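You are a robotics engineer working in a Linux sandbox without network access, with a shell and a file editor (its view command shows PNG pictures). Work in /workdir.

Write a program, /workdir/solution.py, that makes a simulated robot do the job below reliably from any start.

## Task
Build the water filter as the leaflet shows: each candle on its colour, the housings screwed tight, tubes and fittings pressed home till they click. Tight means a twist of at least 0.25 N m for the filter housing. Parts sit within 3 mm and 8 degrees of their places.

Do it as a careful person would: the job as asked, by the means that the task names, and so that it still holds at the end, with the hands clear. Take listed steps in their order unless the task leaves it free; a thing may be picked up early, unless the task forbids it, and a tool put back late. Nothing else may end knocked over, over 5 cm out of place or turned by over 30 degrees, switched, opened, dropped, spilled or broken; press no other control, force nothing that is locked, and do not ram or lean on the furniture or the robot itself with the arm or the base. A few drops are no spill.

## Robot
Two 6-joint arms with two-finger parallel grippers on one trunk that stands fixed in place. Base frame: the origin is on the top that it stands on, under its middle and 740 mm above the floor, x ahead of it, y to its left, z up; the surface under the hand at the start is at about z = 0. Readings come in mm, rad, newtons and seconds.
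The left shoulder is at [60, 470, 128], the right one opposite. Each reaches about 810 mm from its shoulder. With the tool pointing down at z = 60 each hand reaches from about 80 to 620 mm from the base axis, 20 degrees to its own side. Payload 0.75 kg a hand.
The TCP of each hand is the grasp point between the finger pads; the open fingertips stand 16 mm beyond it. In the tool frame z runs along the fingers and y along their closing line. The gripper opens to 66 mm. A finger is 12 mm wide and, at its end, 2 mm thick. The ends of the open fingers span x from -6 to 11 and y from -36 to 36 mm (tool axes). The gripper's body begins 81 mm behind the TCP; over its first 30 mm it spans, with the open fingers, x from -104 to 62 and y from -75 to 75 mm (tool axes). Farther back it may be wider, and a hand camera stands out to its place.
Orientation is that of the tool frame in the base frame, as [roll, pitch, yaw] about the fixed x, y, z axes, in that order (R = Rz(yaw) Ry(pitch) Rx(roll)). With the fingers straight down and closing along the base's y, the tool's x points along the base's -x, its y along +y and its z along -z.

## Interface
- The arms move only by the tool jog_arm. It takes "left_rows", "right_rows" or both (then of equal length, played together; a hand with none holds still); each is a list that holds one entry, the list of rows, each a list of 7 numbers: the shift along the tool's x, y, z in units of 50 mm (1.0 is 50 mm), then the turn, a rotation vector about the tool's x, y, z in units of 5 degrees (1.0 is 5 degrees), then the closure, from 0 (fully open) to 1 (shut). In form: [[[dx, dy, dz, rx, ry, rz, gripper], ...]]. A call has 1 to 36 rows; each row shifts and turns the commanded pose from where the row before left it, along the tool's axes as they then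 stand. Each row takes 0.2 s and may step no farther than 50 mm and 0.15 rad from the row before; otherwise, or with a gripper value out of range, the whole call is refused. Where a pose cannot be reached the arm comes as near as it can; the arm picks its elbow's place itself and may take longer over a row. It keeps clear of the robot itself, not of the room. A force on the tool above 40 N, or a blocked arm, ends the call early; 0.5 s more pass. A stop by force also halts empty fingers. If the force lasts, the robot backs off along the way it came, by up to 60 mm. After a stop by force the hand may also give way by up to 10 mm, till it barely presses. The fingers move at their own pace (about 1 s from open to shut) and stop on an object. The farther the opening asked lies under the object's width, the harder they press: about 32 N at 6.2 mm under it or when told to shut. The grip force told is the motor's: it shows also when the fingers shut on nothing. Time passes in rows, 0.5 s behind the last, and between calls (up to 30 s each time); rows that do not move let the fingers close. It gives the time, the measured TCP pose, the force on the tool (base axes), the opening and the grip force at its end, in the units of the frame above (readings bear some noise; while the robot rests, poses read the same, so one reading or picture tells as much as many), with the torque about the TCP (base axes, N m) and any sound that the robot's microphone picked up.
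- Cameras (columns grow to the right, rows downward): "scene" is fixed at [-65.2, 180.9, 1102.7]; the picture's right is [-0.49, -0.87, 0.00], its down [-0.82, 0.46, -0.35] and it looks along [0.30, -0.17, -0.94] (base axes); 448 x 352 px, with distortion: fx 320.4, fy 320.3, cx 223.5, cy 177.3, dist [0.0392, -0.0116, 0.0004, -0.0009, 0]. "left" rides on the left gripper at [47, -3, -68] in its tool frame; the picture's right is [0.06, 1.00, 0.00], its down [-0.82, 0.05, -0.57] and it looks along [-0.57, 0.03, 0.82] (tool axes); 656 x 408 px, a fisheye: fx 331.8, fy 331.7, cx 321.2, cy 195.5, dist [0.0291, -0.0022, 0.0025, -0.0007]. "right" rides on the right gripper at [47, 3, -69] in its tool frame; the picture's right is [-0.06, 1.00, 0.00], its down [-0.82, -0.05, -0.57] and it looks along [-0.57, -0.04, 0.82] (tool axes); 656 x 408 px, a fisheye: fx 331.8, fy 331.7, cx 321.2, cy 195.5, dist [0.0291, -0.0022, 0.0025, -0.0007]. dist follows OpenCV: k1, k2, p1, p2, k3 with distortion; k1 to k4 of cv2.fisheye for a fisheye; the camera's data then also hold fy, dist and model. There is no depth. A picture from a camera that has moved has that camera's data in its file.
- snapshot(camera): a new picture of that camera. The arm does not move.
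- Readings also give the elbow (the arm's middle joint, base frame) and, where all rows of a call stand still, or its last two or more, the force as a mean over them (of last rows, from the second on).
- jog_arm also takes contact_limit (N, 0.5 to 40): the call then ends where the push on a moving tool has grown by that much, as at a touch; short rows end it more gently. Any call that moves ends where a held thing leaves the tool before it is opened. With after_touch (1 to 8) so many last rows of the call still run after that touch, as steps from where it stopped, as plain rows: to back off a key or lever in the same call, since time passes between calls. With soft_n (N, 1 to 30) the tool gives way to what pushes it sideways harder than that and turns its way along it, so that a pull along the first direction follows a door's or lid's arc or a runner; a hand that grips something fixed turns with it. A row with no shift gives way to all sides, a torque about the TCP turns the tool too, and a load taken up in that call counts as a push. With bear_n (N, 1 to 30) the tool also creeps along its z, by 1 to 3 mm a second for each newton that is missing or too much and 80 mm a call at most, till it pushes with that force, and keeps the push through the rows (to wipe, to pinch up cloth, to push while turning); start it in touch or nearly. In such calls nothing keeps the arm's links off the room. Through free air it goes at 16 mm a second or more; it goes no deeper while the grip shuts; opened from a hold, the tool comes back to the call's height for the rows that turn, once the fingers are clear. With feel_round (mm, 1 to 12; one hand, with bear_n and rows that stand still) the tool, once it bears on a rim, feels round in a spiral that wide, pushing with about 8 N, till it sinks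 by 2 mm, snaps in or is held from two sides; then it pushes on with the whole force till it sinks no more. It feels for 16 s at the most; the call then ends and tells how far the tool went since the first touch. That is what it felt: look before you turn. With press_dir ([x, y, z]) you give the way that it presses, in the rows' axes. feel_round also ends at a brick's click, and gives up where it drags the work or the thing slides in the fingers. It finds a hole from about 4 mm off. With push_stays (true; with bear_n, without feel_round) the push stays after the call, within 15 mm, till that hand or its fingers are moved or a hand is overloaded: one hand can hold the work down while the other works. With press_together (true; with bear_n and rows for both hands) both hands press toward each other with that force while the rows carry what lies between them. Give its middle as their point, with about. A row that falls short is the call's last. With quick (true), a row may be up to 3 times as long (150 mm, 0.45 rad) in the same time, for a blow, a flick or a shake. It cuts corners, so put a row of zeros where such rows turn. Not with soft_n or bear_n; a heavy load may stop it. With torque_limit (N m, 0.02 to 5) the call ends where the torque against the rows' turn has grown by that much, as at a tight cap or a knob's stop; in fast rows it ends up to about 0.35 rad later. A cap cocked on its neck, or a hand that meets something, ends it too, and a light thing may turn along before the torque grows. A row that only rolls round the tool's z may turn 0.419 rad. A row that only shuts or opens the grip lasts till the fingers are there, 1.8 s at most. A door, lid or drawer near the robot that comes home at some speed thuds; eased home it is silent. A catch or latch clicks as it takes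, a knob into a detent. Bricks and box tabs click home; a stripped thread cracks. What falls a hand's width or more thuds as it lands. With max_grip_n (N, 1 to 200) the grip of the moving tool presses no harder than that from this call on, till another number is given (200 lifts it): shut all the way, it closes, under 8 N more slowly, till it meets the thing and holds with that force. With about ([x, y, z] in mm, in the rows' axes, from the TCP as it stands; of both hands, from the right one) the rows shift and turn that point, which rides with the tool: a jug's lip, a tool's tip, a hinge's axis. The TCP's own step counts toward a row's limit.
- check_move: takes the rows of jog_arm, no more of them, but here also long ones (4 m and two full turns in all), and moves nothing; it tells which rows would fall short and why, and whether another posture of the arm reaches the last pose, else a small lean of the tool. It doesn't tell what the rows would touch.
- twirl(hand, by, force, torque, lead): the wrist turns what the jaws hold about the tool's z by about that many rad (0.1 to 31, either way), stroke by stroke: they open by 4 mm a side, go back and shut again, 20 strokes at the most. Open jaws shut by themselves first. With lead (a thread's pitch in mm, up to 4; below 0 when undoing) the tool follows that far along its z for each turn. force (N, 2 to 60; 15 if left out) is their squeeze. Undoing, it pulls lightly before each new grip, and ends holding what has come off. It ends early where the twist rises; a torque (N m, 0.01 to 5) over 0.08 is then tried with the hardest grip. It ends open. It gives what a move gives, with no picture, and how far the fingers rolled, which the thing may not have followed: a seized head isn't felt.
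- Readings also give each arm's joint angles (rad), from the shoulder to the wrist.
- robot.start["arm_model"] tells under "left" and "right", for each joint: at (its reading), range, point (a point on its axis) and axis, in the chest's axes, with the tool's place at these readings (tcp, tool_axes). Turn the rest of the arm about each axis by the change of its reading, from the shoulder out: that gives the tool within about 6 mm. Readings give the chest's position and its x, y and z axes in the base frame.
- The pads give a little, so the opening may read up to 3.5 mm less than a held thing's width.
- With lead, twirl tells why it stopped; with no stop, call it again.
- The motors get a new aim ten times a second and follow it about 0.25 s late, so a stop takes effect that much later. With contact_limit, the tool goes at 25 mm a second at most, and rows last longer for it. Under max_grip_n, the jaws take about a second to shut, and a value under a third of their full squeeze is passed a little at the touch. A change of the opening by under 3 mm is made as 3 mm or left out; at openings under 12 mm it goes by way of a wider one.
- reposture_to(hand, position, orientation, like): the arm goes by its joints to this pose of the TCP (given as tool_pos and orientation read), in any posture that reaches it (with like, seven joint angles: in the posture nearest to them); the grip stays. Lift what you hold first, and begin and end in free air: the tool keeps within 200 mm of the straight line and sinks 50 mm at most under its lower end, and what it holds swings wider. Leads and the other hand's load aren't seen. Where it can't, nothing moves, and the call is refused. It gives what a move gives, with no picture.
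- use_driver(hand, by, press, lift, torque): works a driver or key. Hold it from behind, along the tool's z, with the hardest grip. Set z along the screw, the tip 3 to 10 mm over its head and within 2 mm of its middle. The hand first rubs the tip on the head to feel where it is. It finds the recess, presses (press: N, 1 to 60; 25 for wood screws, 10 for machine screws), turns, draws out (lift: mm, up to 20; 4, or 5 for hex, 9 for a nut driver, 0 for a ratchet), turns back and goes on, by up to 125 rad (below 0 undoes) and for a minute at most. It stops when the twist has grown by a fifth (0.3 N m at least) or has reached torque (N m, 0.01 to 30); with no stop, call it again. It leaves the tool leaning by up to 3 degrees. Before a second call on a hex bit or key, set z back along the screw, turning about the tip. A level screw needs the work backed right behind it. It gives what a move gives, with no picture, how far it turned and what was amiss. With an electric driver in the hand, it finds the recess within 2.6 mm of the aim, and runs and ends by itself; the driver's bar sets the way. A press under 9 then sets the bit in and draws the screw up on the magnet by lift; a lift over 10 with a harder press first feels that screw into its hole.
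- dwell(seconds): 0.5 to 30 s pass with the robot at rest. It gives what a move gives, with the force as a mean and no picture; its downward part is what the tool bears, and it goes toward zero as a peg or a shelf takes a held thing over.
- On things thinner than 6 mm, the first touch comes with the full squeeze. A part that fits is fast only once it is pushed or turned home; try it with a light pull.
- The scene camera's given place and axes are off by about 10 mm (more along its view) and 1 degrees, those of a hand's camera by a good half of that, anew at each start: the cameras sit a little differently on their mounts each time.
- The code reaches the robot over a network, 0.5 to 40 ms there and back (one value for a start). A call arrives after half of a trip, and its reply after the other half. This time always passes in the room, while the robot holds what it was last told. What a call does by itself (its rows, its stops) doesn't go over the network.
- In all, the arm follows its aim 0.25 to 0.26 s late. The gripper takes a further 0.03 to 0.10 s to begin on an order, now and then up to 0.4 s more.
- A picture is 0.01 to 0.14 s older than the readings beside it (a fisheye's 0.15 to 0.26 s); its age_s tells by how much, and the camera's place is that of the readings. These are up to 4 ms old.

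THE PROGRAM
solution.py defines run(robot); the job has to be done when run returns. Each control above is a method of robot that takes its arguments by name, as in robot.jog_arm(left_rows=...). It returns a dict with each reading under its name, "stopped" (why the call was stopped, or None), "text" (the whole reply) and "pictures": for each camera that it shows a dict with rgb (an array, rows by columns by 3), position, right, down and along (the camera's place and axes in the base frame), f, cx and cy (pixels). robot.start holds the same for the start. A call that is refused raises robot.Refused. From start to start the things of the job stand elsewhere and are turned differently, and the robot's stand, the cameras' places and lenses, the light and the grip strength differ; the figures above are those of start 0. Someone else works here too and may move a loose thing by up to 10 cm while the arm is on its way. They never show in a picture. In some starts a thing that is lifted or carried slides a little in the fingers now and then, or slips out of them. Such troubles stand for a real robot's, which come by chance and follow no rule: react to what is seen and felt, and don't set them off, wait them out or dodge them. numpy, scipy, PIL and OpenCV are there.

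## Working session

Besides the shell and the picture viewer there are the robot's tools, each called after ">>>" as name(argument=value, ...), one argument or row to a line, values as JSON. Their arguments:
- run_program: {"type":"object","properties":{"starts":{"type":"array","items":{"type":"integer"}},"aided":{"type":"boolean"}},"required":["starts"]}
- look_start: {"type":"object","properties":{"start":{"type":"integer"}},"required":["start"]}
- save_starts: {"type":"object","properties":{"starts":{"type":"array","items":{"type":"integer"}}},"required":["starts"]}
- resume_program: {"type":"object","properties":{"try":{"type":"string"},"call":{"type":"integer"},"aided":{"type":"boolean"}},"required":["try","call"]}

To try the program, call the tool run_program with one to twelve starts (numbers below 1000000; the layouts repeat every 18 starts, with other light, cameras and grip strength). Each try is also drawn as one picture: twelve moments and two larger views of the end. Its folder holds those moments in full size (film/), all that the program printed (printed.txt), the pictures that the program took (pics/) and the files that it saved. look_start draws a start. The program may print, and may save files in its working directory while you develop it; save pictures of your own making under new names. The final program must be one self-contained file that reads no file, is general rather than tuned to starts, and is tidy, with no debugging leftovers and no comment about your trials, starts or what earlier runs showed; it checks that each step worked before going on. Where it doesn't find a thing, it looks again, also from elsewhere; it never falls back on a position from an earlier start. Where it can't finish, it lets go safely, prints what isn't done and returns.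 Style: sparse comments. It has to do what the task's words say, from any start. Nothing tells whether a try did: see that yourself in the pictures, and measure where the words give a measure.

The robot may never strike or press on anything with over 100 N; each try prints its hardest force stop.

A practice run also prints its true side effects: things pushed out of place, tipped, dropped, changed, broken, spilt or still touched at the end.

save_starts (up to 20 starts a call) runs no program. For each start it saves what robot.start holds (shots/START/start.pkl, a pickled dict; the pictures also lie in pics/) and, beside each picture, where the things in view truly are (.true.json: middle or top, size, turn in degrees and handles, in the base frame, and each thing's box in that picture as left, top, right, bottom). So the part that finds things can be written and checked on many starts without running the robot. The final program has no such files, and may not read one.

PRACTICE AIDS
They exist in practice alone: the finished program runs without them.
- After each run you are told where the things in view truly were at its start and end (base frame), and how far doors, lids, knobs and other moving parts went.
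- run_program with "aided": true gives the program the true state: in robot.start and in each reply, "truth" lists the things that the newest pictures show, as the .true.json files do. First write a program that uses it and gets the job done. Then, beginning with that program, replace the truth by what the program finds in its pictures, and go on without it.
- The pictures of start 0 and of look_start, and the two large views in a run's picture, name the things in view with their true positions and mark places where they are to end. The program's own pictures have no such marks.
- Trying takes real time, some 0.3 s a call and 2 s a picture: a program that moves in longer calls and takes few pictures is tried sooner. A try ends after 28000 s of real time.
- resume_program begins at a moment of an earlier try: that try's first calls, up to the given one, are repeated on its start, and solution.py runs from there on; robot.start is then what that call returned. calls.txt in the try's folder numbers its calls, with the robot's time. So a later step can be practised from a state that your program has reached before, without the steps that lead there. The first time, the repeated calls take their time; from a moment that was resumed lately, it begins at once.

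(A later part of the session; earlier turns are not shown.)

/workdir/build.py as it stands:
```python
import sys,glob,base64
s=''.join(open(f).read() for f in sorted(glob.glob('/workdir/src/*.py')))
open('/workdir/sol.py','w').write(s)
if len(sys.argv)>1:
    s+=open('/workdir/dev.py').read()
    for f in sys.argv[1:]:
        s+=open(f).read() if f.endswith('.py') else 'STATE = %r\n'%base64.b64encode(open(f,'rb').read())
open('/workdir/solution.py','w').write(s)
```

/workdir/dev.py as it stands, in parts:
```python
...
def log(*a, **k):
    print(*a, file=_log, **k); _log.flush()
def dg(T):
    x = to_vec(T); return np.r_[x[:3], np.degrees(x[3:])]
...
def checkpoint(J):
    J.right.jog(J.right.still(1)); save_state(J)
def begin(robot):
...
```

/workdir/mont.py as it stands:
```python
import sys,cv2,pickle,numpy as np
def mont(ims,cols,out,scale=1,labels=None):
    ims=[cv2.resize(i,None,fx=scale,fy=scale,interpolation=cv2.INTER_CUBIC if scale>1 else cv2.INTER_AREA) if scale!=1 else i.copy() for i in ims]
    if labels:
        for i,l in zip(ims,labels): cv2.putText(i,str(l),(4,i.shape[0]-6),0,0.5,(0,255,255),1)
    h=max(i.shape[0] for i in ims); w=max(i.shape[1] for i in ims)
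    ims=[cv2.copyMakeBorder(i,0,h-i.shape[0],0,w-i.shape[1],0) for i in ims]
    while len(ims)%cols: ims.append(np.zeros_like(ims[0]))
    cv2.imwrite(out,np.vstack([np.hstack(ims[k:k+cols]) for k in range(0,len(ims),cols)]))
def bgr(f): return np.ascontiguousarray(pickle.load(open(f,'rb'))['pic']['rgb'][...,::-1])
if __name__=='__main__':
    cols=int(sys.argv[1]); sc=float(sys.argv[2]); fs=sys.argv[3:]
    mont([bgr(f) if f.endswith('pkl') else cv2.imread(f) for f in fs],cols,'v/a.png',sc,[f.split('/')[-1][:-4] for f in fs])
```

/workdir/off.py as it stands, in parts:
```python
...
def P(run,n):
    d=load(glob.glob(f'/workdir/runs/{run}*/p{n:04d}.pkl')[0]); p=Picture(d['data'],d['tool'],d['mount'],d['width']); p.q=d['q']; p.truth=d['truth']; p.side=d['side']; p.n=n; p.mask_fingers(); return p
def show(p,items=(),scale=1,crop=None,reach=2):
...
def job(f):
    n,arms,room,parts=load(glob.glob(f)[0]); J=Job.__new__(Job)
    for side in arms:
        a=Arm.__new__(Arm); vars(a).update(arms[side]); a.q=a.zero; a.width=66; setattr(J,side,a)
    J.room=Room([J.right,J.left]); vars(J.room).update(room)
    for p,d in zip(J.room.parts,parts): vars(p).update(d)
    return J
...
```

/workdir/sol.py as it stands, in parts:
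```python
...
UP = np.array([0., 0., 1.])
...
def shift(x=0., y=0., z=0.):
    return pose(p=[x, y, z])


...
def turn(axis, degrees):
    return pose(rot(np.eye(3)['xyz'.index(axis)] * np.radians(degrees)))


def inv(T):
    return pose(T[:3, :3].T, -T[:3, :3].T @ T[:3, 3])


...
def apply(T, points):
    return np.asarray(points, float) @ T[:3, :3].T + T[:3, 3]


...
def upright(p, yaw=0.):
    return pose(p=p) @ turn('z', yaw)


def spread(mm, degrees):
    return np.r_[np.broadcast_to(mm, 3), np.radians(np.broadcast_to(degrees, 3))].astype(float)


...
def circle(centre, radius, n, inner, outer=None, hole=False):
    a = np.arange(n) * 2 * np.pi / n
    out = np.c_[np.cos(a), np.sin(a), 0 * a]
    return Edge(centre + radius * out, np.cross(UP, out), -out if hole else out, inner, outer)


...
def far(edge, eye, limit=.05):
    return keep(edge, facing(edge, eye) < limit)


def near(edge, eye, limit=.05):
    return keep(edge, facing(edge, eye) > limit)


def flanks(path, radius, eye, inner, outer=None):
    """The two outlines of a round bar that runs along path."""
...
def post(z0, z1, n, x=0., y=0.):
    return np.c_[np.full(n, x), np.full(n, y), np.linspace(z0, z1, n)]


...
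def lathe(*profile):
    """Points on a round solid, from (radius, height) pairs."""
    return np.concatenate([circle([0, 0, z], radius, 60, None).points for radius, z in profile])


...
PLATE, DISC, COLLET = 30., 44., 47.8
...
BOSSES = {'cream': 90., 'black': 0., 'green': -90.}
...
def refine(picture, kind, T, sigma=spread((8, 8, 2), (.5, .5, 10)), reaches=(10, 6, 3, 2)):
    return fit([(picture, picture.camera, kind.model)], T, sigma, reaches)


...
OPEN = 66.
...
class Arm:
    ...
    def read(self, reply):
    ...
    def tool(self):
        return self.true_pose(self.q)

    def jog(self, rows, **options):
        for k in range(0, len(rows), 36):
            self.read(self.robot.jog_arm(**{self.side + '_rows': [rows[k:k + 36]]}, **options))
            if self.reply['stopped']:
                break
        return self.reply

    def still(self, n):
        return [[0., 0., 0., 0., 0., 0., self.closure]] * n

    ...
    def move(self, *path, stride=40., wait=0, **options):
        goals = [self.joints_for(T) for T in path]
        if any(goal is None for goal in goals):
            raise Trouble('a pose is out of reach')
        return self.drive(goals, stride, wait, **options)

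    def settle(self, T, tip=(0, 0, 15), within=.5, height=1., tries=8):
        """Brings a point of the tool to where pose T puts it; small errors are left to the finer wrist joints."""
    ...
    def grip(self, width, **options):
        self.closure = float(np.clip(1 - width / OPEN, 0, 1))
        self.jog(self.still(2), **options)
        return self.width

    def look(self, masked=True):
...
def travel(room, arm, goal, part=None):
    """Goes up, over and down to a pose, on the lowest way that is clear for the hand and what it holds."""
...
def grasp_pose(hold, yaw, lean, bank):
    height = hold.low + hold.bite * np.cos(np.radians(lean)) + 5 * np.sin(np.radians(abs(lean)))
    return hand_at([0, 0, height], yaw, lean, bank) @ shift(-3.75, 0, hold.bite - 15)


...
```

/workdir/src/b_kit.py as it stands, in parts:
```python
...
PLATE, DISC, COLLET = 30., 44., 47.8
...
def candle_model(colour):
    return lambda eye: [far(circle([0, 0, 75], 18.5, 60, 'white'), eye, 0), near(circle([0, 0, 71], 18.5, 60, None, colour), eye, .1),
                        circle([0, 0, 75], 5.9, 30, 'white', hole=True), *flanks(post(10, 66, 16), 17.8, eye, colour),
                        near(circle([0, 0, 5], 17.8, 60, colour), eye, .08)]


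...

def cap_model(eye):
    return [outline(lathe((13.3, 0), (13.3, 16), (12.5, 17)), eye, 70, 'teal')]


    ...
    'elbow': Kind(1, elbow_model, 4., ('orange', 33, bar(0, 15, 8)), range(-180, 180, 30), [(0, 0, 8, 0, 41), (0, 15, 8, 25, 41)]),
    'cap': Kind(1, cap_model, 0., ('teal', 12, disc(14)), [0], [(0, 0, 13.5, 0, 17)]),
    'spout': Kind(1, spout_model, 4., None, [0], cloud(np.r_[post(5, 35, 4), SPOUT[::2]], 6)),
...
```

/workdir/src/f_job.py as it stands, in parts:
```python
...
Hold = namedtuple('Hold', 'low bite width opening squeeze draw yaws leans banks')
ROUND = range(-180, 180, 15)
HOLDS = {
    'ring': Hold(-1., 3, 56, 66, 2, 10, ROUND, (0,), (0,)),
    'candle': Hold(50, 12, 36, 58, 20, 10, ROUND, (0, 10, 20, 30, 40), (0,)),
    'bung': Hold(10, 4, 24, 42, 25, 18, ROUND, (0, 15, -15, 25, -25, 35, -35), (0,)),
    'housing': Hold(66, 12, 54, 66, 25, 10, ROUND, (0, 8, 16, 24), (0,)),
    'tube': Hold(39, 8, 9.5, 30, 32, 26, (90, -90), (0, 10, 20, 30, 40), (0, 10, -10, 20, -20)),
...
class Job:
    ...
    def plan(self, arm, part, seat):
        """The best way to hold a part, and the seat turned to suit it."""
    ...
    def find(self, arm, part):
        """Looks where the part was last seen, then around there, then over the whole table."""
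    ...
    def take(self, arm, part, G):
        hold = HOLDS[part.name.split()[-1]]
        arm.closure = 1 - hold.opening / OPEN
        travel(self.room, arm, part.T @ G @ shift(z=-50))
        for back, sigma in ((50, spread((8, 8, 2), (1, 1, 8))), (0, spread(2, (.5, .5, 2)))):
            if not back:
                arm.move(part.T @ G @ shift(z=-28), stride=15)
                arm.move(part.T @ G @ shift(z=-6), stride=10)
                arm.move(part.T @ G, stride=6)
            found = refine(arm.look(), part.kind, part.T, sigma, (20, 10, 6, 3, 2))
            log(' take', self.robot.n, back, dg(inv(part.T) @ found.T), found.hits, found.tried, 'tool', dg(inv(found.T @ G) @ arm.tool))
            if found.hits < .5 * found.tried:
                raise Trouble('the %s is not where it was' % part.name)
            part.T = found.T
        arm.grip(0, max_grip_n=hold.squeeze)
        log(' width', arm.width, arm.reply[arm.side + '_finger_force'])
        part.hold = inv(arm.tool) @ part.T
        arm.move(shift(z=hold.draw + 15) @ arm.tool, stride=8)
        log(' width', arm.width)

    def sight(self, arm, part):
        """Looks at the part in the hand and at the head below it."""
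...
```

```bash
cd /workdir && python3 - <<'E'
import re
s=open('src/b_kit.py').read()
s=s.replace("""[far(circle([0, 0, 75], 18.5, 60, 'white'), eye, 0), near(circle([0, 0, 71], 18.5, 60, None, colour), eye, .1),
                        circle([0, 0, 75], 5.9, 30, 'white', hole=True), *flanks(post(10, 66, 16), 17.8, eye, colour),
                        near(circle([0, 0, 5], 17.8, 60, colour), eye, .08)]""",
"""[far(circle([0, 0, 75], 19.1, 60, 'white'), eye, 0), near(circle([0, 0, 70.2], 18.8, 60, None, colour), eye, .1),
                        circle([0, 0, 75], 6.3, 30, 'white', hole=True), *flanks(post(10, 66, 16), 18.5, eye, colour),
                        near(circle([0, 0, 5], 18.5, 60, colour), eye, .08)]""")
s=s.replace("lathe((13.3, 0), (13.3, 16), (12.5, 17))","lathe((13.1, 0), (13.1, 19), (12.4, 20))").replace("[(0, 0, 13.5, 0, 17)]","[(0, 0, 13.5, 0, 20)]").replace("'cap'","'knob'").replace("cap_model","knob_model")
open('src/b_kit.py','w').write(s)
s=open('src/f_job.py').read().replace("'cap'","'knob'")
open('src/f_job.py','w').write(s)
E
cat > exp.py <<'E'
def near_truth(J,name,T):
    ts=[t for t in J.robot.truth or [] if name in t['name']]
    if ts:
        t=min(ts,key=lambda t:np.linalg.norm(np.array(t['centre'][:2])-T[:2,3])); return t['centre'],'tilt',t['tilt'],t['foot_top_z'],'yaw',t['yaw']
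def over(J,R,part,seat,h):
    room=J.room
    travel(room,R,shift(z=h+14)@seat@inv(part.hold),part)
    R.move(shift(z=h+6)@seat@inv(part.hold),stride=10)
    D=J.sight(R,part); seat=D@seat
    return seat
def run(robot):
    J=begin(robot); robot=J.robot; R=J.right; room=J.room
    log([(p.name,None if p.T is None else p.T[:3,3].round()) for p in room.parts])
    rings=[p for p in room.parts if p.name=='ring']
    for k,(part,y) in enumerate(zip(rings,(90,0,-90))):
      try:
        log('=== ring',k)
        HOLDS['ring']=Hold(-1., 3, 56, 66, (12,32,32)[k], 10, ROUND, (0,), (0,))
        J.find(R,part)
        c,G,seat=J.plan(R,part,room.head@shift(0,y,PLATE)); log(J.chosen)
        J.take(R,part,G)
        hold=part.hold
        travel(room,R,shift(z=45)@seat@inv(part.hold),part)
        R.move(shift(z=35)@seat@inv(part.hold),stride=10)
        seat=J.sight(R,part)@seat; part.hold=hold
        for h in (24,19,16):
            R.settle(shift(z=h)@seat@inv(part.hold)); log('h',h,dg(inv(seat)@R.tool@part.hold),R.width); R.look(); log(robot.n,near_truth(J,'ring',seat))
        if k<2:
            R.jog([[0,0,.04,0,0,0,R.closure]]*8,contact_limit=20)
        else:
            R.jog(R.still(10),bear_n=15,feel_round=3)
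        log('down',dg(inv(seat)@R.tool@part.hold),R.width,R.force); R.look(); log(robot.n,near_truth(J,'ring',seat))
        R.grip(66); R.move(shift(z=50)@R.tool,stride=10); R.look(); log(robot.n,near_truth(J,'ring',seat))
        part.T=seat; part.fitted=True; part.hold=None
      except Exception: log(traceback.format_exc()); R.grip(66)
    checkpoint(J)
E
python3 build.py exp.py
```

```text
(no output)
```

>>> run_program(
  starts=[12],
  aided=true,
)

```text
start 12: the program ran to its end; ended at 262 s after 203 calls; force stops 3, the hardest at 45 N; side effects: none; picture: runs/015_start12/film.png
truly, at the start (base frame, mm): sealing ring middle [236.0, -454.0, 18.0], turned -87.0 degrees; sediment candle middle [405.0, -103.0, 38.0], turned -87.0 degrees; candle bung middle [260.0, -570.0, 14.0], turned -89.0 degrees; sealing ring middle [324.0, -450.0, 18.0], turned -87.0 degrees; carbon candle middle [404.0, 56.0, 38.0], turned -97.0 degrees; candle bung middle [318.0, -569.0, 14.0], turned -89.0 degrees; sealing ring middle [412.0, -446.0, 18.0], turned -87.0 degrees; mineral candle middle [408.0, -22.0, 38.0], turned -83.0 degrees; candle bung middle [376.0, -568.0, 14.0], turned -89.0 degrees; filter housing middle [413.0, -180.0, 50.0], turned -92.0 degrees; filter housing middle [398.0, -275.0, 50.0], turned -87.0 degrees; filter housing middle [407.0, -361.0, 50.0], turned -87.0 degrees; link tube middle [124.0, 68.0, 32.0], turned -80.0 degrees; link tube middle [173.0, 77.0, 32.0], turned -80.0 degrees; inlet elbow middle [268.0, 77.0, 25.0], turned -80.0 degrees; pressure gauge middle [225.0, 112.0, 26.0], turned -80.0 degrees
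truly, at the end (base frame, mm): sealing ring middle [242.0, -207.0, 73.0], turned -57.0 degrees; sediment candle middle [436.0, -61.0, 38.0], turned -130.0 degrees; candle bung middle [260.0, -570.0, 14.0], turned -89.0 degrees; sealing ring middle [316.0, -160.0, 74.0], turned -59.0 degrees; carbon candle middle [404.0, 56.0, 38.0], turned -97.0 degrees; candle bung middle [318.0, -569.0, 14.0], turned -89.0 degrees; sealing ring middle [342.0, 31.0, 29.0], turned -87.0 degrees; mineral candle middle [424.0, -5.0, 38.0], turned -88.0 degrees; candle bung middle [376.0, -568.0, 14.0], turned -89.0 degrees; filter housing middle [461.0, -114.0, 55.0], turned -144.0 degrees; filter housing middle [377.0, -10.0, 50.0], turned 174.0 degrees; filter housing middle [360.0, -61.0, 52.0], turned 17.0 degrees; link tube middle [124.0, 68.0, 32.0], turned -80.0 degrees; link tube middle [173.0, 77.0, 32.0], turned -80.0 degrees; inlet elbow middle [268.0, 77.0, 25.0], turned -80.0 degrees; pressure gauge middle [225.0, 112.0, 26.0], turned -80.0 degrees
```

```bash
cd /workdir && cat runs/015*/log.txt | cut -c1-400
```

```text
STATE 61
[('ring', array([ 412., -442.,   17.])), ('ring', array([ 324., -446.,   16.])), ('ring', array([ 236., -450.,   16.])), ('cream candle', array([407., -96.,  -1.])), ('black candle', array([402.,  59.,  -2.])), ('green candle', array([407., -21.,  -0.])), ('bung', array([ 259., -565.,    5.])), ('bung', array([ 319., -563.,    5.])), ('bung', None), ('housing', array([ 398., -272.,    2.])), ('hou
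=== ring 0
(60, 60, 0, 0, np.float64(1.2))
 take 67 50 [-0.35 -1.27  2.35 -0.05 -0.38 -0.22] 116 120 tool [ -1.82   0.32 -47.15  -0.23   0.32  -0.55]
 take 72 0 [ 0.04 -0.57 -0.72  0.06  0.02 -0.07] 111 120 tool [-0.99  0.02 -0.89  0.02  0.08  0.13]
 width 26.4 9.7
 width 26.2
   #75 t=89 jog_arm stopped in row 13 (right hand): the held thing left the tool; the commanded pose is now the measured one []
Traceback (most recent call last):
  File "solution.py", line 1097, in run
    travel(room,R,shift(z=45)@seat@inv(part.hold),part)
    ~~~~~~^^^^^^^^^^^^^^^^^^^^^^^^^^^^^^^^^^^^^^^^^^^^^
  File "solution.py", line 883, in travel
    raise Trouble('the %s arm met something on its way' % arm.side)
<run_path>.Trouble: the right arm met something on its way

=== ring 1
(0, 30, 0, 0, np.float64(0.1))
 take 82 50 [-0.21 -1.17  2.27 -0.01 -0.47 -0.22] 115 120 tool [ -1.63  -2.57 -41.83   0.34   0.73  -0.09]
 take 87 0 [ 0.05 -0.61 -0.67 -0.1   0.   -0.12] 114 120 tool [ 0.69 -1.28  0.26  0.22  0.45 -0.42]
 width 25.1 32.7
 width 24.9
 hand 93 [-0.42  0.85  0.8   0.14 -0.77  0.  ] 7 78
 head [ 1.2   0.27  0.05 -0.1  -0.1  -0.25] 100 183
   #95 t=112 jog_arm stopped in row 2 (right hand): the force on the tool passed its limit at 40 N (the readings are from after the stop); the commanded pose is now the measured one []
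h 24 [ 6.81  3.36 36.09  0.76 -1.82  0.28] 25.1
97 ([312.0, -163.0, 74.0], 'tilt', 1, [72.0, 77.0], 'yaw', -59.0)
   #99 t=115 jog_arm stopped in row 2 (right hand): the force on the tool passed its limit at 40 N (the readings are from after the stop); the commanded pose is now the measured one []
h 19 [ 6.9   3.22 36.1   0.88 -2.62 -0.02] 24.9
101 ([313.0, -163.0, 74.0], 'tilt', 0, [72.0, 77.0], 'yaw', -59.0)
   #103 t=118 jog_arm stopped in row 3 (right hand): the force on the tool passed its limit at 45 N (the readings are from after the stop); the commanded pose is now the measured one []
h 16 [ 7.03  3.33 36.07  0.6  -2.79  0.04] 24.9
105 ([313.0, -163.0, 74.0], 'tilt', 1, [72.0, 77.0], 'yaw', -59.0)
   #106 t=122 jog_arm stopped in row 8 (right hand): the force on the tool changed by as much as was asked; the commanded pose now lies on the row's line, as far along as the tool got []
down [11.32  4.42 36.32  0.91 -4.1   0.02] 24.9 [-1.3 -1.2  0.9]
108 ([315.0, -160.0, 75.0], 'tilt', 2, [72.0, 78.0], 'yaw', -59.0)
112 ([316.0, -160.0, 74.0], 'tilt', 1, [72.0, 77.0], 'yaw', -59.0)
=== ring 2
Traceback (most recent call last):
  File "solution.py", line 1093, in run
    J.find(R,part)
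    ~~~~~~^^^^^^^^
  File "solution.py", line 989, in find
    raise Trouble('no %s is found' % part.name)
<run_path>.Trouble: no ring is found

STATE 203
```

View /workdir/runs/015_start12/film.png

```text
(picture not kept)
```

```bash
cd /workdir && cat >> dev.py <<'E'
def nt(J,name,T):
    ts=[t for t in J.robot.truth or [] if name in t['name']]
    if ts:
        t=min(ts,key=lambda t:np.linalg.norm(np.array(t['centre'][:2])-T[:2,3])); return J.robot.n,t['centre'],'tilt',t['tilt'],t['foot_top_z'],'yaw',t['yaw']
E
cat > exp.py <<'E'
def run(robot):
    J=begin(robot); robot=J.robot; R=J.right; room=J.room
    rings=[p for p in room.parts if p.name=='ring']
    way=rings[0].T[:3,3]-rings[2].T[:3,3]; ry=np.degrees(np.arctan2(way[1],way[0]))
    HOLDS['ring']=hold=Hold(-.7, 3, 4, 17, 12, 10, ROUND, (0,), (0,))
    for k,(part,y) in enumerate(zip(rings,(90,0,-90))):
      try:
        log('=== ring',k)
        J.find(R,part); part.T=upright(part.T[:3,3],ry)
        G=grasp_pose(hold,0,0,0)@shift(y=-26.1)
        seat=room.head@shift(0,y,PLATE)@turn('z',30)
        J.take(R,part,G)
        tilt=(8,8,8)[k]; side=(0,1.5,-1.5)[k]
        def at(h,d): return seat@shift(side,d-26.1,h+14)@turn('x',-tilt)@shift(y=26.1)@inv(part.hold)
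        travel(room,R,at(30,4),part)
        R.move(at(18,4),stride=10)
        seat=J.sight(R,part)@seat
        tip=apply(part.hold,[0,0,2])
        R.settle(at(12,4),tip,within=.7); log('12',dg(inv(seat)@R.tool@part.hold))
        R.move(at(2.5,4),stride=3); log('2.5',dg(inv(seat)@R.tool@part.hold))
        R.settle(at(2.5,4),tip,within=1,height=.7,tries=3); log('2.5',dg(inv(seat)@R.tool@part.hold))
        f=refine(R.look(),part.kind,R.tool@part.hold,spread(2,4)); log(' seen',dg(inv(seat)@f.T),f.hits,f.tried,nt(J,'ring',seat))
        R.move(at(2.5,-2),stride=2,wait=1); log('pull',dg(inv(seat)@R.tool@part.hold),R.width,R.force)
        f=refine(R.look(),part.kind,R.tool@part.hold,spread(2,4)); log(' seen',dg(inv(seat)@f.T),f.hits,f.tried,nt(J,'ring',seat))
        R.grip(16); R.move(shift(z=40)@R.tool,stride=10); R.look(); log(nt(J,'ring',seat))
        part.T=seat; part.fitted=True; part.hold=None
      except Exception: log(traceback.format_exc()); R.grip(66); return
    checkpoint(J)
E
python3 build.py exp.py runs/015_start12/s0061.pkl
```

```text
(no output)
```

>>> resume_program(
  try="015_start12",
  call=61,
  aided=true,
)

```text
start 12: the program ran to its end; ended at 165 s after 93 calls; force stops 0; side effects: none; picture: runs/016_start12/film.png
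truly, at the start (base frame, mm): sealing ring middle [236.0, -454.0, 18.0], turned -87.0 degrees; sediment candle middle [405.0, -103.0, 38.0], turned -87.0 degrees; candle bung middle [260.0, -570.0, 14.0], turned -89.0 degrees; sealing ring middle [324.0, -450.0, 18.0], turned -87.0 degrees; carbon candle middle [404.0, 56.0, 38.0], turned -97.0 degrees; candle bung middle [318.0, -569.0, 14.0], turned -89.0 degrees; sealing ring middle [412.0, -446.0, 18.0], turned -87.0 degrees; mineral candle middle [408.0, -22.0, 38.0], turned -83.0 degrees; candle bung middle [376.0, -568.0, 14.0], turned -89.0 degrees; filter housing middle [413.0, -180.0, 50.0], turned -92.0 degrees; filter housing middle [398.0, -275.0, 50.0], turned -87.0 degrees; filter housing middle [407.0, -361.0, 50.0], turned -87.0 degrees; link tube middle [124.0, 68.0, 32.0], turned -80.0 degrees; link tube middle [173.0, 77.0, 32.0], turned -80.0 degrees; inlet elbow middle [268.0, 77.0, 25.0], turned -80.0 degrees; pressure gauge middle [225.0, 112.0, 26.0], turned -80.0 degrees
truly, at the end (base frame, mm): sealing ring middle [313.0, -258.0, 32.0], turned -58.0 degrees; sediment candle middle [405.0, -103.0, 38.0], turned -87.0 degrees; sealing ring middle [308.0, -167.0, 41.0], turned -55.0 degrees; carbon candle middle [404.0, 56.0, 38.0], turned -97.0 degrees; sealing ring middle [305.0, -79.0, 32.0], turned -56.0 degrees; mineral candle middle [408.0, -22.0, 38.0], turned -83.0 degrees; candle bung middle [376.0, -568.0, 14.0], turned -89.0 degrees; filter housing middle [413.0, -180.0, 50.0], turned -92.0 degrees; filter housing middle [398.0, -275.0, 50.0], turned -87.0 degrees; filter housing middle [407.0, -361.0, 50.0], turned -87.0 degrees; link tube middle [124.0, 68.0, 32.0],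 turned -80.0 degrees; link tube middle [173.0, 77.0, 32.0], turned -80.0 degrees; inlet elbow middle [268.0, 77.0, 25.0], turned -80.0 degrees; pressure gauge middle [225.0, 112.0, 26.0], turned -80.0 degrees; filter spout middle [313.0, 111.0, 87.0], turned 100.0 degrees; flow knob middle [534.0, -448.0, 10.0], turned -88.0 degrees
```

```bash
cd /workdir && cat runs/016*/log.txt | cut -c1-300
```

```text
=== ring 0
 take 67 50 [ 0.05 -1.18  1.84 -0.05 -0.24 -3.03] 102 105 tool [ -3.71   5.86 -47.66  -0.39   0.31  -2.59]
 take 72 0 [-0.09 -0.77  0.13  0.06  0.02  0.  ] 77 85 tool [-0.    2.66 -0.85 -0.01  0.19 -0.28]
 width 3.7 14.0
 width 3.7
 hand 78 [-0.63  3.12 -0.01  0.32  0.13 -0.  ] 64 64
 head [ 0.32 -0.21 -0.51 -0.14 -0.17 -0.07] 82 128
12 [-0.51  3.82 22.02 -8.35  0.1  -0.34]
2.5 [ 0.79  3.36 14.21 -7.96 -0.22 -0.11]
2.5 [ 0.33  2.7  12.68 -7.23  0.28  0.03]
 seen [ 0.34  2.94 13.62 -4.48  1.31 -0.03] 64 65 (86, [303.0, -75.0, 45.0], 'tilt', 5, [40.0, 50.0], 'yaw', -56.0)
pull [-0.15 -0.88 12.06 -8.02 -0.22 -0.23] 3.5 [ 4.1 11.1  0.1]
 seen [-0.13 -0.52 13.39 -4.84  0.59 -0.29] 62 65 (89, [305.0, -78.0, 44.0], 'tilt', 5, [40.0, 49.0], 'yaw', -56.0)
(93, [305.0, -79.0, 32.0], 'tilt', 0, [30.0, 34.0], 'yaw', -56.0)
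=== ring 1
 take 99 50 [ 0.24 -1.93  1.5   0.07 -0.31 -4.58] 89 104 tool [ -5.28  -0.59 -44.89   0.23   0.85  -4.77]
 take 104 0 [-0.24  0.01  0.36 -0.08 -0.    0.  ] 82 86 tool [-0.66  1.57 -0.39 -0.27  0.01  0.15]
 width 3.7 14.1
 width 3.7
 hand 110 [-0.14  1.91  0.59 -0.11 -0.18  0.  ] 61 64
 head [ 1.04  0.04  0.2  -0.01 -0.09 -0.23] 89 117
12 [ 1.76  3.27 21.39 -8.   -0.06 -0.04]
2.5 [ 0.95  3.69 13.6  -8.02  0.4  -0.02]
2.5 [ 0.95  3.67 13.07 -8.07  0.4  -0.02]
 seen [ 0.73  3.6  13.52 -6.24  0.8  -0.05] 60 65 (116, [307.0, -164.0, 45.0], 'tilt', 6, [39.0, 50.0], 'yaw', -53.0)
pull [ 0.69  3.21 12.75 -7.92  0.01  1.04] 3.7 [-0.8  4.8  2. ]
 seen [ 0.64  3.39 14.   -5.19  0.52  0.95] 59 64 (119, [307.0, -164.0, 45.0], 'tilt', 5, [40.0, 50.0], 'yaw', -52.0)
(123, [308.0, -167.0, 41.0], 'tilt', 18, [29.0, 53.0], 'yaw', -55.0)
=== ring 2
 take 129 50 [-0.67 -1.27  1.73 -0.01 -0.35 -0.44] 88 99 tool [ -1.92  -1.02 -46.3    0.41   1.06  -0.23]
 take 134 0 [ 0.17 -0.32 -0.28  0.01  0.03  0.  ] 84 86 tool [-1.12  1.63 -0.8  -0.27 -0.16  0.27]
 width 3.3 13.4
 width 3.3
 hand 140 [ 0.92  0.48  0.07 -0.08  0.04  0.  ] 64 65
 head [ 1.67  0.14  0.7   0.03  0.11 -0.14] 60 82
12 [-1.86  3.55 23.   -7.99 -0.23 -0.06]
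2.5 [-2.72  3.19 13.5  -8.    0.24 -0.16]
2.5 [-1.47  4.5  12.7  -7.61 -0.01  0.04]
 seen [-1.6   4.8  14.36 -3.26 -1.    0.17] 63 65 (146, [309.0, -255.0, 46.0], 'tilt', 3, [42.0, 50.0], 'yaw', -58.0)
pull [-0.32 -1.03 12.97 -7.91 -0.11  0.32] 3.5 [ 4.3  6.1 -2.6]
 seen [-0.44 -0.71 14.51 -3.74 -1.09  0.4 ] 63 65 (149, [312.0, -259.0, 46.0], 'tilt', 4, [41.0, 50.0], 'yaw', -58.0)
(153, [313.0, -258.0, 32.0], 'tilt', 0, [30.0, 34.0], 'yaw', -58.0)
STATE 154
```

```bash
cd /workdir && cat > exp.py <<'E'
def fit_in(J,R,part,seat,entry,force,tname,**kw):
    room=J.room
    log('=====',part.name)
    J.find(R,part)
    c,G,seat=J.plan(R,part,seat); log(J.chosen)
    J.take(R,part,G)
    travel(room,R,shift(z=entry+18)@seat@inv(part.hold),part)
    R.move(shift(z=entry+9)@seat@inv(part.hold),stride=10)
    seat=J.sight(R,part)@seat
    R.settle(shift(z=entry+3)@seat@inv(part.hold),part.hold[:3,3]); log('over',dg(inv(seat)@R.tool@part.hold),R.force)
    t=J.robot.t
    R.jog(R.still(5),bear_n=force,feel_round=3,press_dir=[float(v) for v in R.tool[:3,:3].T@-UP]); log('in',dg(inv(seat)@R.tool@part.hold),R.force,'dt',J.robot.t-t, {k:v for k,v in R.reply.items() if not k.startswith(('left','right','chest','text','truth'))})
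    f=refine(R.look(),part.kind,R.tool@part.hold,spread(4,3)); log(' seen',dg(inv(seat)@f.T),f.hits,f.tried,nt(J,tname,seat))
    if part.name=='housing':
        for k in range(2):
            R.read(J.robot.twirl(hand=R.side,by=15,force=25,torque=.4,lead=3)); R.closure=1-R.width/OPEN
            log('tw',dg(inv(seat)@R.tool@part.hold),R.width,R.force); R.look(); log(nt(J,tname,seat))
    R.grip(min(66,R.width+12)); R.move(R.tool@shift(z=-35),stride=10)
    f=refine(R.look(),part.kind,seat,spread(4,3)); log(' after',dg(inv(seat)@f.T),f.hits,f.tried,nt(J,tname,seat))
    part.T=seat; part.fitted=True; part.hold=None
    checkpoint(J)
def run(robot):
    J=begin(robot); robot=J.robot; R=J.right; room=J.room
    def nxt(name): return [p for p in room.parts if p.name==name and not p.fitted][0]
    try:
        for c in ('cream','green'): fit_in(J,R,nxt(c+' candle'),room.head@shift(0,BOSSES[c],DISC),12,25,'l candle' if c=='green' else 't candle')
        for c in ('cream','green'): fit_in(J,R,nxt('bung'),room.head@shift(0,BOSSES[c],110),9,25,'bung')
        for c in ('cream','green'): fit_in(J,R,nxt('housing'),room.head@shift(0,BOSSES[c],34),95,8,'housing')
    except Exception: log(traceback.format_exc()); return
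E
python3 build.py exp.py runs/016_start12/s0154.pkl
```

```text
(no output)
```

>>> resume_program(
  try="016_start12",
  call=154,
  aided=true,
)

```text
start 12: the program ran to its end; ended at 180 s after 14 calls; force stops 0; side effects: none; picture: runs/017_start12/film.png
truly, at the start (base frame, mm): sealing ring middle [236.0, -454.0, 18.0], turned -87.0 degrees; sediment candle middle [405.0, -103.0, 38.0], turned -87.0 degrees; candle bung middle [260.0, -570.0, 14.0], turned -89.0 degrees; sealing ring middle [324.0, -450.0, 18.0], turned -87.0 degrees; carbon candle middle [404.0, 56.0, 38.0], turned -97.0 degrees; candle bung middle [318.0, -569.0, 14.0], turned -89.0 degrees; sealing ring middle [412.0, -446.0, 18.0], turned -87.0 degrees; mineral candle middle [408.0, -22.0, 38.0], turned -83.0 degrees; candle bung middle [376.0, -568.0, 14.0], turned -89.0 degrees; filter housing middle [413.0, -180.0, 50.0], turned -92.0 degrees; filter housing middle [398.0, -275.0, 50.0], turned -87.0 degrees; filter housing middle [407.0, -361.0, 50.0], turned -87.0 degrees; link tube middle [124.0, 68.0, 32.0], turned -80.0 degrees; link tube middle [173.0, 77.0, 32.0], turned -80.0 degrees; inlet elbow middle [268.0, 77.0, 25.0], turned -80.0 degrees; pressure gauge middle [225.0, 112.0, 26.0], turned -80.0 degrees
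truly, at the end (base frame, mm): sealing ring middle [312.0, -258.0, 40.0], turned -57.0 degrees; sediment candle middle [405.0, -103.0, 38.0], turned -87.0 degrees; candle bung middle [260.0, -570.0, 14.0], turned -89.0 degrees; sealing ring middle [309.0, -167.0, 41.0], turned -53.0 degrees; carbon candle middle [404.0, 56.0, 38.0], turned -97.0 degrees; candle bung middle [318.0, -569.0, 14.0], turned -89.0 degrees; sealing ring middle [304.0, -79.0, 32.0], turned -54.0 degrees; mineral candle middle [408.0, -22.0, 38.0], turned -83.0 degrees; candle bung middle [376.0, -568.0, 14.0], turned -89.0 degrees; filter housing middle [413.0, -180.0, 50.0], turned -92.0 degrees; filter housing middle [398.0, -275.0, 50.0], turned -87.0 degrees; filter housing middle [407.0, -361.0, 50.0], turned -87.0 degrees; link tube middle [124.0, 68.0, 32.0], turned -80.0 degrees; link tube middle [173.0, 77.0, 32.0], turned -80.0 degrees; inlet elbow middle [268.0, 77.0, 25.0], turned -80.0 degrees; pressure gauge middle [225.0, 112.0, 26.0], turned -80.0 degrees
```

```bash
cd /workdir && cat runs/017*/log.txt | cut -c1-420
```

```text
===== cream candle
(75, 60, 10, 0, np.float64(0.8))
 take 163 50 [ 1.59 -0.18  0.14  0.04  0.04  0.24] 99 139 tool [ -1.31   0.44 -50.61   0.12  -0.25   0.54]
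 take 168 0 [ 0.43  0.04 -0.96  0.19 -0.14 -0.  ] 69 140 tool [-1.1  -0.67 -0.62  0.01 -0.01  0.15]
Traceback (most recent call last):
  File "solution.py", line 1104, in run
    for c in ('cream','green'): fit_in(J,R,nxt(c+' candle'),room.head@shift(0,BOSSES[c],DISC),12,25,'l candle' if c=='green' else 't candle')
                                ~~~~~~^^^^^^^^^^^^^^^^^^^^^^^^^^^^^^^^^^^^^^^^^^^^^^^^^^^^^^^^^^^^^^^^^^^^^^^^^^^^^^^^^^^^^^^^^^^^^^^^^^^^^^^
  File "solution.py", line 1084, in fit_in
    J.take(R,part,G)
    ~~~~~~^^^^^^^^^^
  File "solution.py", line 1003, in take
    raise Trouble('the %s is not where it was' % part.name)
<run_path>.Trouble: the cream candle is not where it was
```

```bash
cd /workdir && cat > t1.py <<'E'
from off import *
J=job('runs/016*/s0154.pkl'); part=J.room.parts[3]
ims=[]
for n in (163,168):
    p=P('017',n); f=refine(p,part.kind,part.T,reaches=(20,10,6,3,2)); ims.append(show(p,[(f.T,part.kind.model)]))
mont(ims,2,'v/a.png')
E
python3 t1.py
```

```text
(no output)
```

View /workdir/v/a.png

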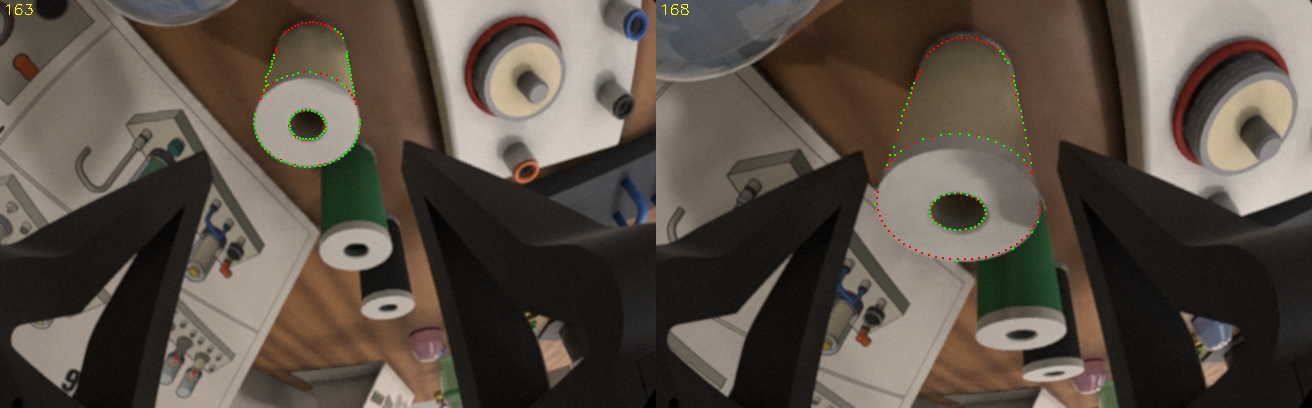

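```bash
cd /workdir && sed -i 's/if found.hits < .5 \* found.tried:/if found.hits < .33 * found.tried:/' src/f_job.py && python3 build.py exp.py runs/016_start12/s0154.pkl
```

```text
(no output)
```

>>> resume_program(
  try="016_start12",
  call=154,
  aided=true,
)

```text
start 12: the program ran to its end; ended at 503 s after 158 calls; force stops 1, the hardest at 48 N; side effects: none; picture: runs/018_start12/film.png
truly, at the start (base frame, mm): sealing ring middle [236.0, -454.0, 18.0], turned -87.0 degrees; sediment candle middle [405.0, -103.0, 38.0], turned -87.0 degrees; candle bung middle [260.0, -570.0, 14.0], turned -89.0 degrees; sealing ring middle [324.0, -450.0, 18.0], turned -87.0 degrees; carbon candle middle [404.0, 56.0, 38.0], turned -97.0 degrees; candle bung middle [318.0, -569.0, 14.0], turned -89.0 degrees; sealing ring middle [412.0, -446.0, 18.0], turned -87.0 degrees; mineral candle middle [408.0, -22.0, 38.0], turned -83.0 degrees; candle bung middle [376.0, -568.0, 14.0], turned -89.0 degrees; filter housing middle [413.0, -180.0, 50.0], turned -92.0 degrees; filter housing middle [398.0, -275.0, 50.0], turned -87.0 degrees; filter housing middle [407.0, -361.0, 50.0], turned -87.0 degrees; link tube middle [124.0, 68.0, 32.0], turned -80.0 degrees; link tube middle [173.0, 77.0, 32.0], turned -80.0 degrees; inlet elbow middle [268.0, 77.0, 25.0], turned -80.0 degrees; pressure gauge middle [225.0, 112.0, 26.0], turned -80.0 degrees
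truly, at the end (base frame, mm): sealing ring middle [311.0, -259.0, 32.0], turned -56.0 degrees; sediment candle middle [304.0, -79.0, 82.0], turned -152.0 degrees; candle bung middle [304.0, -79.0, 120.0], turned 118.0 degrees; sealing ring middle [308.0, -168.0, 41.0], turned -53.0 degrees; carbon candle middle [404.0, 56.0, 38.0], turned -97.0 degrees; candle bung middle [311.0, -260.0, 120.0], turned -116.0 degrees; sealing ring middle [304.0, -79.0, 32.0], turned -54.0 degrees; mineral candle middle [311.0, -259.0, 82.0], turned -103.0 degrees; candle bung middle [369.0, -570.0, 14.0], turned -90.0 degrees; filter housing middle [413.0, -180.0, 50.0], turned -92.0 degrees; filter housing middle [304.0, -79.0, 90.0], turned 73.0 degrees; filter housing middle [407.0, -361.0, 50.0], turned -87.0 degrees; link tube middle [124.0, 68.0, 32.0], turned -80.0 degrees; link tube middle [173.0, 77.0, 32.0], turned -80.0 degrees; inlet elbow middle [268.0, 77.0, 25.0], turned -80.0 degrees; pressure gauge middle [225.0, 112.0, 26.0], turned -80.0 degrees
```

```bash
cd /workdir && cat runs/018*/log.txt | cut -c1-420
```

```text
===== cream candle
(75, 60, 10, 0, np.float64(0.8))
 take 163 50 [ 2.59  0.26 -0.32  0.1  -0.39  0.25] 100 138 tool [  0.01   0.24 -49.31  -0.49   0.36   0.38]
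 take 168 0 [ 0.47  0.4  -0.64  0.27 -0.07  0.01] 73 140 tool [-0.41 -0.47 -1.55 -0.24  0.15  0.27]
 width 37.0 18.9
 width 37.0
 hand 174 [ 0.39 -0.34  0.23  0.07 -0.07 -0.  ] 67 111
 head [ 0.07 -0.45 -0.25 -0.11 -0.07 -0.06] 48 80
over [-0.18  0.11 14.94  0.17  0.12 -0.13] [ 4.1  6.9 -3.1]
   #180 t=212 jog_arm None ['the right tool went since the first touch: [4.6, 9.3, -33.9]']
in [  4.99  16.43 -33.24   4.66  -1.26  -0.61] [ 0.9 -2.  12.3] dt 20.900000000000006 {'stopped': None, 't': 211.6, 'the right tool went since the first touch': [4.6, 9.3, -33.9], 'pictures': {}}
 seen [  1.18  15.61 -33.37   4.83  -0.49  -0.57] 15 106 (182, [304.0, -79.0, 82.0], 'tilt', 0, [44.0, 119.0], 'yaw', -102.0)
 after [-0.15  0.56  0.    0.32 -0.43 -0.  ] 56 124 (186, [304.0, -78.0, 82.0], 'tilt', 0, [44.0, 119.0], 'yaw', -106.0)
STATE 187
===== green candle
(60, 45, 20, 0, np.float64(2.5))
 take 193 50 [-0.1  -1.76  0.63  0.08 -0.1  -0.04] 104 133 tool [ -4.96   0.18 -51.19   0.29   0.41  -0.19]
 take 198 0 [ 0.35 -0.48 -0.46 -0.27  0.06 -0.  ] 99 141 tool [ 0.66  0.52  0.12 -0.03 -0.01  0.21]
 width 37.4 18.2
 width 37.4
 hand 204 [-1.12  0.73 -0.63 -0.25  0.32 -0.  ] 86 116
 head [ 2.   -0.05  0.94 -0.17 -0.   -0.18] 89 169
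over [ 0.04 -0.08 14.65  0.14  0.03 -0.3 ] [ 1.3 -0.6  2.4]
   #207 t=253 jog_arm stopped in row 5 (right hand): the force on the tool passed its limit at 48 N (the readings are from after the stop); the commanded pose is now the measured one ['the right tool went since the first touch: [0.7, 1.4, -46.7]']
in [  3.07   5.18 -47.79   2.76  -1.77  -1.02] [-0.9  0.   3.9] dt 15.599999999999994 {'stopped': 'stopped in row 5 (right hand): the force on the tool passed its limit at 48 N (the readings are from after the stop); the commanded pose is now the measured one', 't': 253.1, 'the right tool went since the first touch': [0.7, 1.4, -46.7], 'stops so far': '1, the hardest at 48 N', 'stopped in row 5 (right hand)': 'the fo
 seen [  1.67   2.49 -48.06   4.08  -2.65  -0.99] 3 113 (209, [311.0, -259.0, 82.0], 'tilt', 0, [44.0, 119.0], 'yaw', -103.0)
 after [-1.11 -1.55 -0.22  0.55 -0.32 -0.  ] 82 143 (213, [311.0, -259.0, 82.0], 'tilt', 0, [44.0, 119.0], 'yaw', -103.0)
STATE 214
===== bung
(60, -45, -25, 0, np.float64(9.3))
 take 220 50 [ 2.2  -2.05  0.69 -0.12 -0.14  0.42] 70 70 tool [ -3.38   6.28 -48.85  -1.11   0.28  -0.5 ]
 take 225 0 [ 0.29 -0.6   0.05  0.06  0.   -0.14] 70 70 tool [-0.98  0.13  0.23  0.28 -0.03 -0.16]
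 width 22.7 22.7
 width 22.7
 hand 231 [-0.06 -0.35 -1.38  0.42 -0.34 -0.05] 39 46
 head [-0.66 -0.1   0.4   0.03  0.05 -0.22] 137 154
over [ 0.03 -0.05 12.87 -0.06 -0.03 -0.38] [-4.2 -4.2  0.5]
   #237 t=297 jog_arm stopped in row 5 (right hand): it sank and bears again, or is held from two sides; the commanded pose is now the measured one ['the right tool went since the first touch: [-0.8, -2.7, -6.7]']
in [-1.59  0.48 -0.22 -1.01  2.46 -1.  ] [-4.3 -5.4 -2.3] dt 6.0 {'stopped': 'stopped in row 5 (right hand): it sank and bears again, or is held from two sides; the commanded pose is now the measured one', 't': 297.2, 'the right tool went since the first touch': [-0.8, -2.7, -6.7], 'stops so far': '1, the hardest at 48 N', 'stopped in row 5 (right hand)': 'it sank and bears again, or is held from two sides; the comma
 seen [-1.35  0.55 -0.07 -0.46  1.9  -1.25] 39 46 (239, [304.0, -78.0, 120.0], 'tilt', 0, [111.0, 129.0], 'yaw', 165.0)
 after [-1.28 -0.09 -0.75 -0.8   0.41  0.12] 57 70 (243, [304.0, -78.0, 120.0], 'tilt', 0, [111.0, 128.0], 'yaw', 164.0)
STATE 244
===== bung
(60, 30, -25, 0, np.float64(32.8))
 take 250 50 [ 2.22 -2.13  0.44 -0.09  0.12 -0.87] 66 70 tool [ -1.73   4.   -53.1    0.15  -0.34  -1.03]
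 take 255 0 [ 0.19 -0.39 -0.    0.07  0.   -0.14] 70 70 tool [-0.94  1.55  0.28  0.04  0.16  0.15]
 width 22.7 23.0
 width 22.7
 hand 261 [-1.72  0.2  -1.54  0.01 -0.09 -0.05] 44 46
 head [ 0.56  0.06 -0.18 -0.06 -0.04 -0.22] 128 151
over [ 0.17 -0.5  11.93 -0.1   0.14 -0.01] [ 4.3  4.3 -1.7]
   #270 t=336 jog_arm stopped in row 5 (right hand): it sank and bears again, or is held from two sides; the commanded pose is now the measured one ['the right tool went since the first touch: [0.0, 0.0, -6.2]']
in [ 0.32 -0.89 -0.17  1.22 -0.23  0.16] [-0.7 -0.8  0.6] dt 3.6999999999999886 {'stopped': 'stopped in row 5 (right hand): it sank and bears again, or is held from two sides; the commanded pose is now the measured one', 't': 336.2, 'the right tool went since the first touch': [0.0, 0.0, -6.2], 'stops so far': '1, the hardest at 48 N', 'stopped in row 5 (right hand)': 'it sank and bears again, or is held from two sid
 seen [ 0.44 -0.79  0.06  1.6  -0.48  0.02] 43 46 (272, [310.0, -260.0, 120.0], 'tilt', 0, [111.0, 128.0], 'yaw', -116.0)
 after [ 0.32 -1.19 -0.72  0.68 -0.04  0.11] 64 70 (276, [311.0, -260.0, 120.0], 'tilt', 0, [111.0, 128.0], 'yaw', -116.0)
STATE 277
===== housing
(45, 60, 0, 0, np.float64(0.3))
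 take 283 50 [ 1.5  -0.51 -0.59 -0.31 -0.71  2.03] 115 143 tool [ -0.46  -0.24 -49.99  -0.57   0.44   2.14]
 take 288 0 [ 0.41  0.42  0.59  0.21  0.08 -0.17] 99 131 tool [-0.02  1.32  0.45  0.04 -0.19 -0.22]
 width 53.2 22.5
 width 53.2
 hand 294 [-0.66  0.89 -0.81  0.12  0.69 -0.19] 71 115
 head [-0.93 -0.61 -0.72  0.06  0.01 -0.08] 39 65
over [ 1.05  0.12 98.76 -0.32 -0.55 -0.07] [-1.9 -4.6  0.1]
in [ 0.4   0.79 20.48  0.04 -0.51  0.07] [0.6 0.4 2.2] dt 12.5 {'stopped': None, 't': 377.7, 'stops so far': '1, the hardest at 48 N', 'pictures': {}}
 seen [-0.18  0.81 18.39  0.19 -0.68  0.4 ] 73 115 (305, [302.0, -79.0, 103.0], 'tilt', 2, [52.0, 154.0], 'yaw', -72.0)
   #306 t=446 twirl None ['fingers rolled: 9.111', 'strokes: 6']
tw [  3.23   3.18   9.13  -0.51  -0.89 179.25] 66.0 [0.6 2.2 3.6]
(308, [304.0, -79.0, 90.0], 'tilt', 0, [40.0, 140.0], 'yaw', 129.0)
   #309 t=500 twirl the arm has no room for the strokes ['fingers rolled: 1.012', 'strokes: 3', 'stopped: the arm has no room for the strokes']
tw [  0.47   4.32   8.56   1.4   -1.64 178.7 ] 54.1 [-0.3  1.2  4.8]
(311, [304.0, -79.0, 90.0], 'tilt', 0, [40.0, 140.0], 'yaw', 73.0)
Traceback (most recent call last):
  File "solution.py", line 1106, in run
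    for c in ('cream','green'): fit_in(J,R,nxt('housing'),room.head@shift(0,BOSSES[c],34),95,8,'housing')
                                ~~~~~~^^^^^^^^^^^^^^^^^^^^^^^^^^^^^^^^^^^^^^^^^^^^^^^^^^^^^^^^^^^^^^^^^^^
  File "solution.py", line 1096, in fit_in
    R.grip(min(66,R.width+12)); R.move(R.tool@shift(z=-35),stride=10)
                                ~~~~~~^^^^^^^^^^^^^^^^^^^^^^^^^^^^^^^
  File "solution.py", line 594, in move
    raise Trouble('a pose is out of reach')
<run_path>.Trouble: a pose is out of reach
```

```bash
cd /workdir && tail -8 runs/018*/calls.txt | cut -c1-300; python3 - <<'E'
from off import *
for n in (305,308,311):
    p=P('018',n); print(n,p.q,dg(p.tool),p.width)
J=job('runs/016*/s0154.pkl'); print(J.right.limits)
E
python3 off.py 018 2 182 239 294 305 308 311
```

```text
305 378.4 s snapshot
306 446.0 s twirl
307 446.7 s jog_arm
308 446.7 s snapshot
309 500.3 s twirl
310 502.0 s jog_arm
311 502.0 s snapshot
312 503.1 s jog_arm
305 [ 1.02  0.38  1.36 -0.03  1.41 -0.08] [304.3  -72.74 134.95 -93.4  152.46  -0.02] 53.0
308 [ 1.01  0.39  1.38 -0.01  1.39  3.05] [ 305.92  -76.52  123.65 -153.71  -92.67    0.31] 66.0
311 [1.   0.4  1.37 0.01 1.4  3.05] [ 304.76  -76.4   123.07 -153.47  -91.55    1.98] 54.8
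[[-3.05  3.05]
 [-1.82  1.22]
 [ 0.03  3.11]
 [-3.05  3.05]
 [-1.83  2.2 ]
 [-3.05  3.05]]
```

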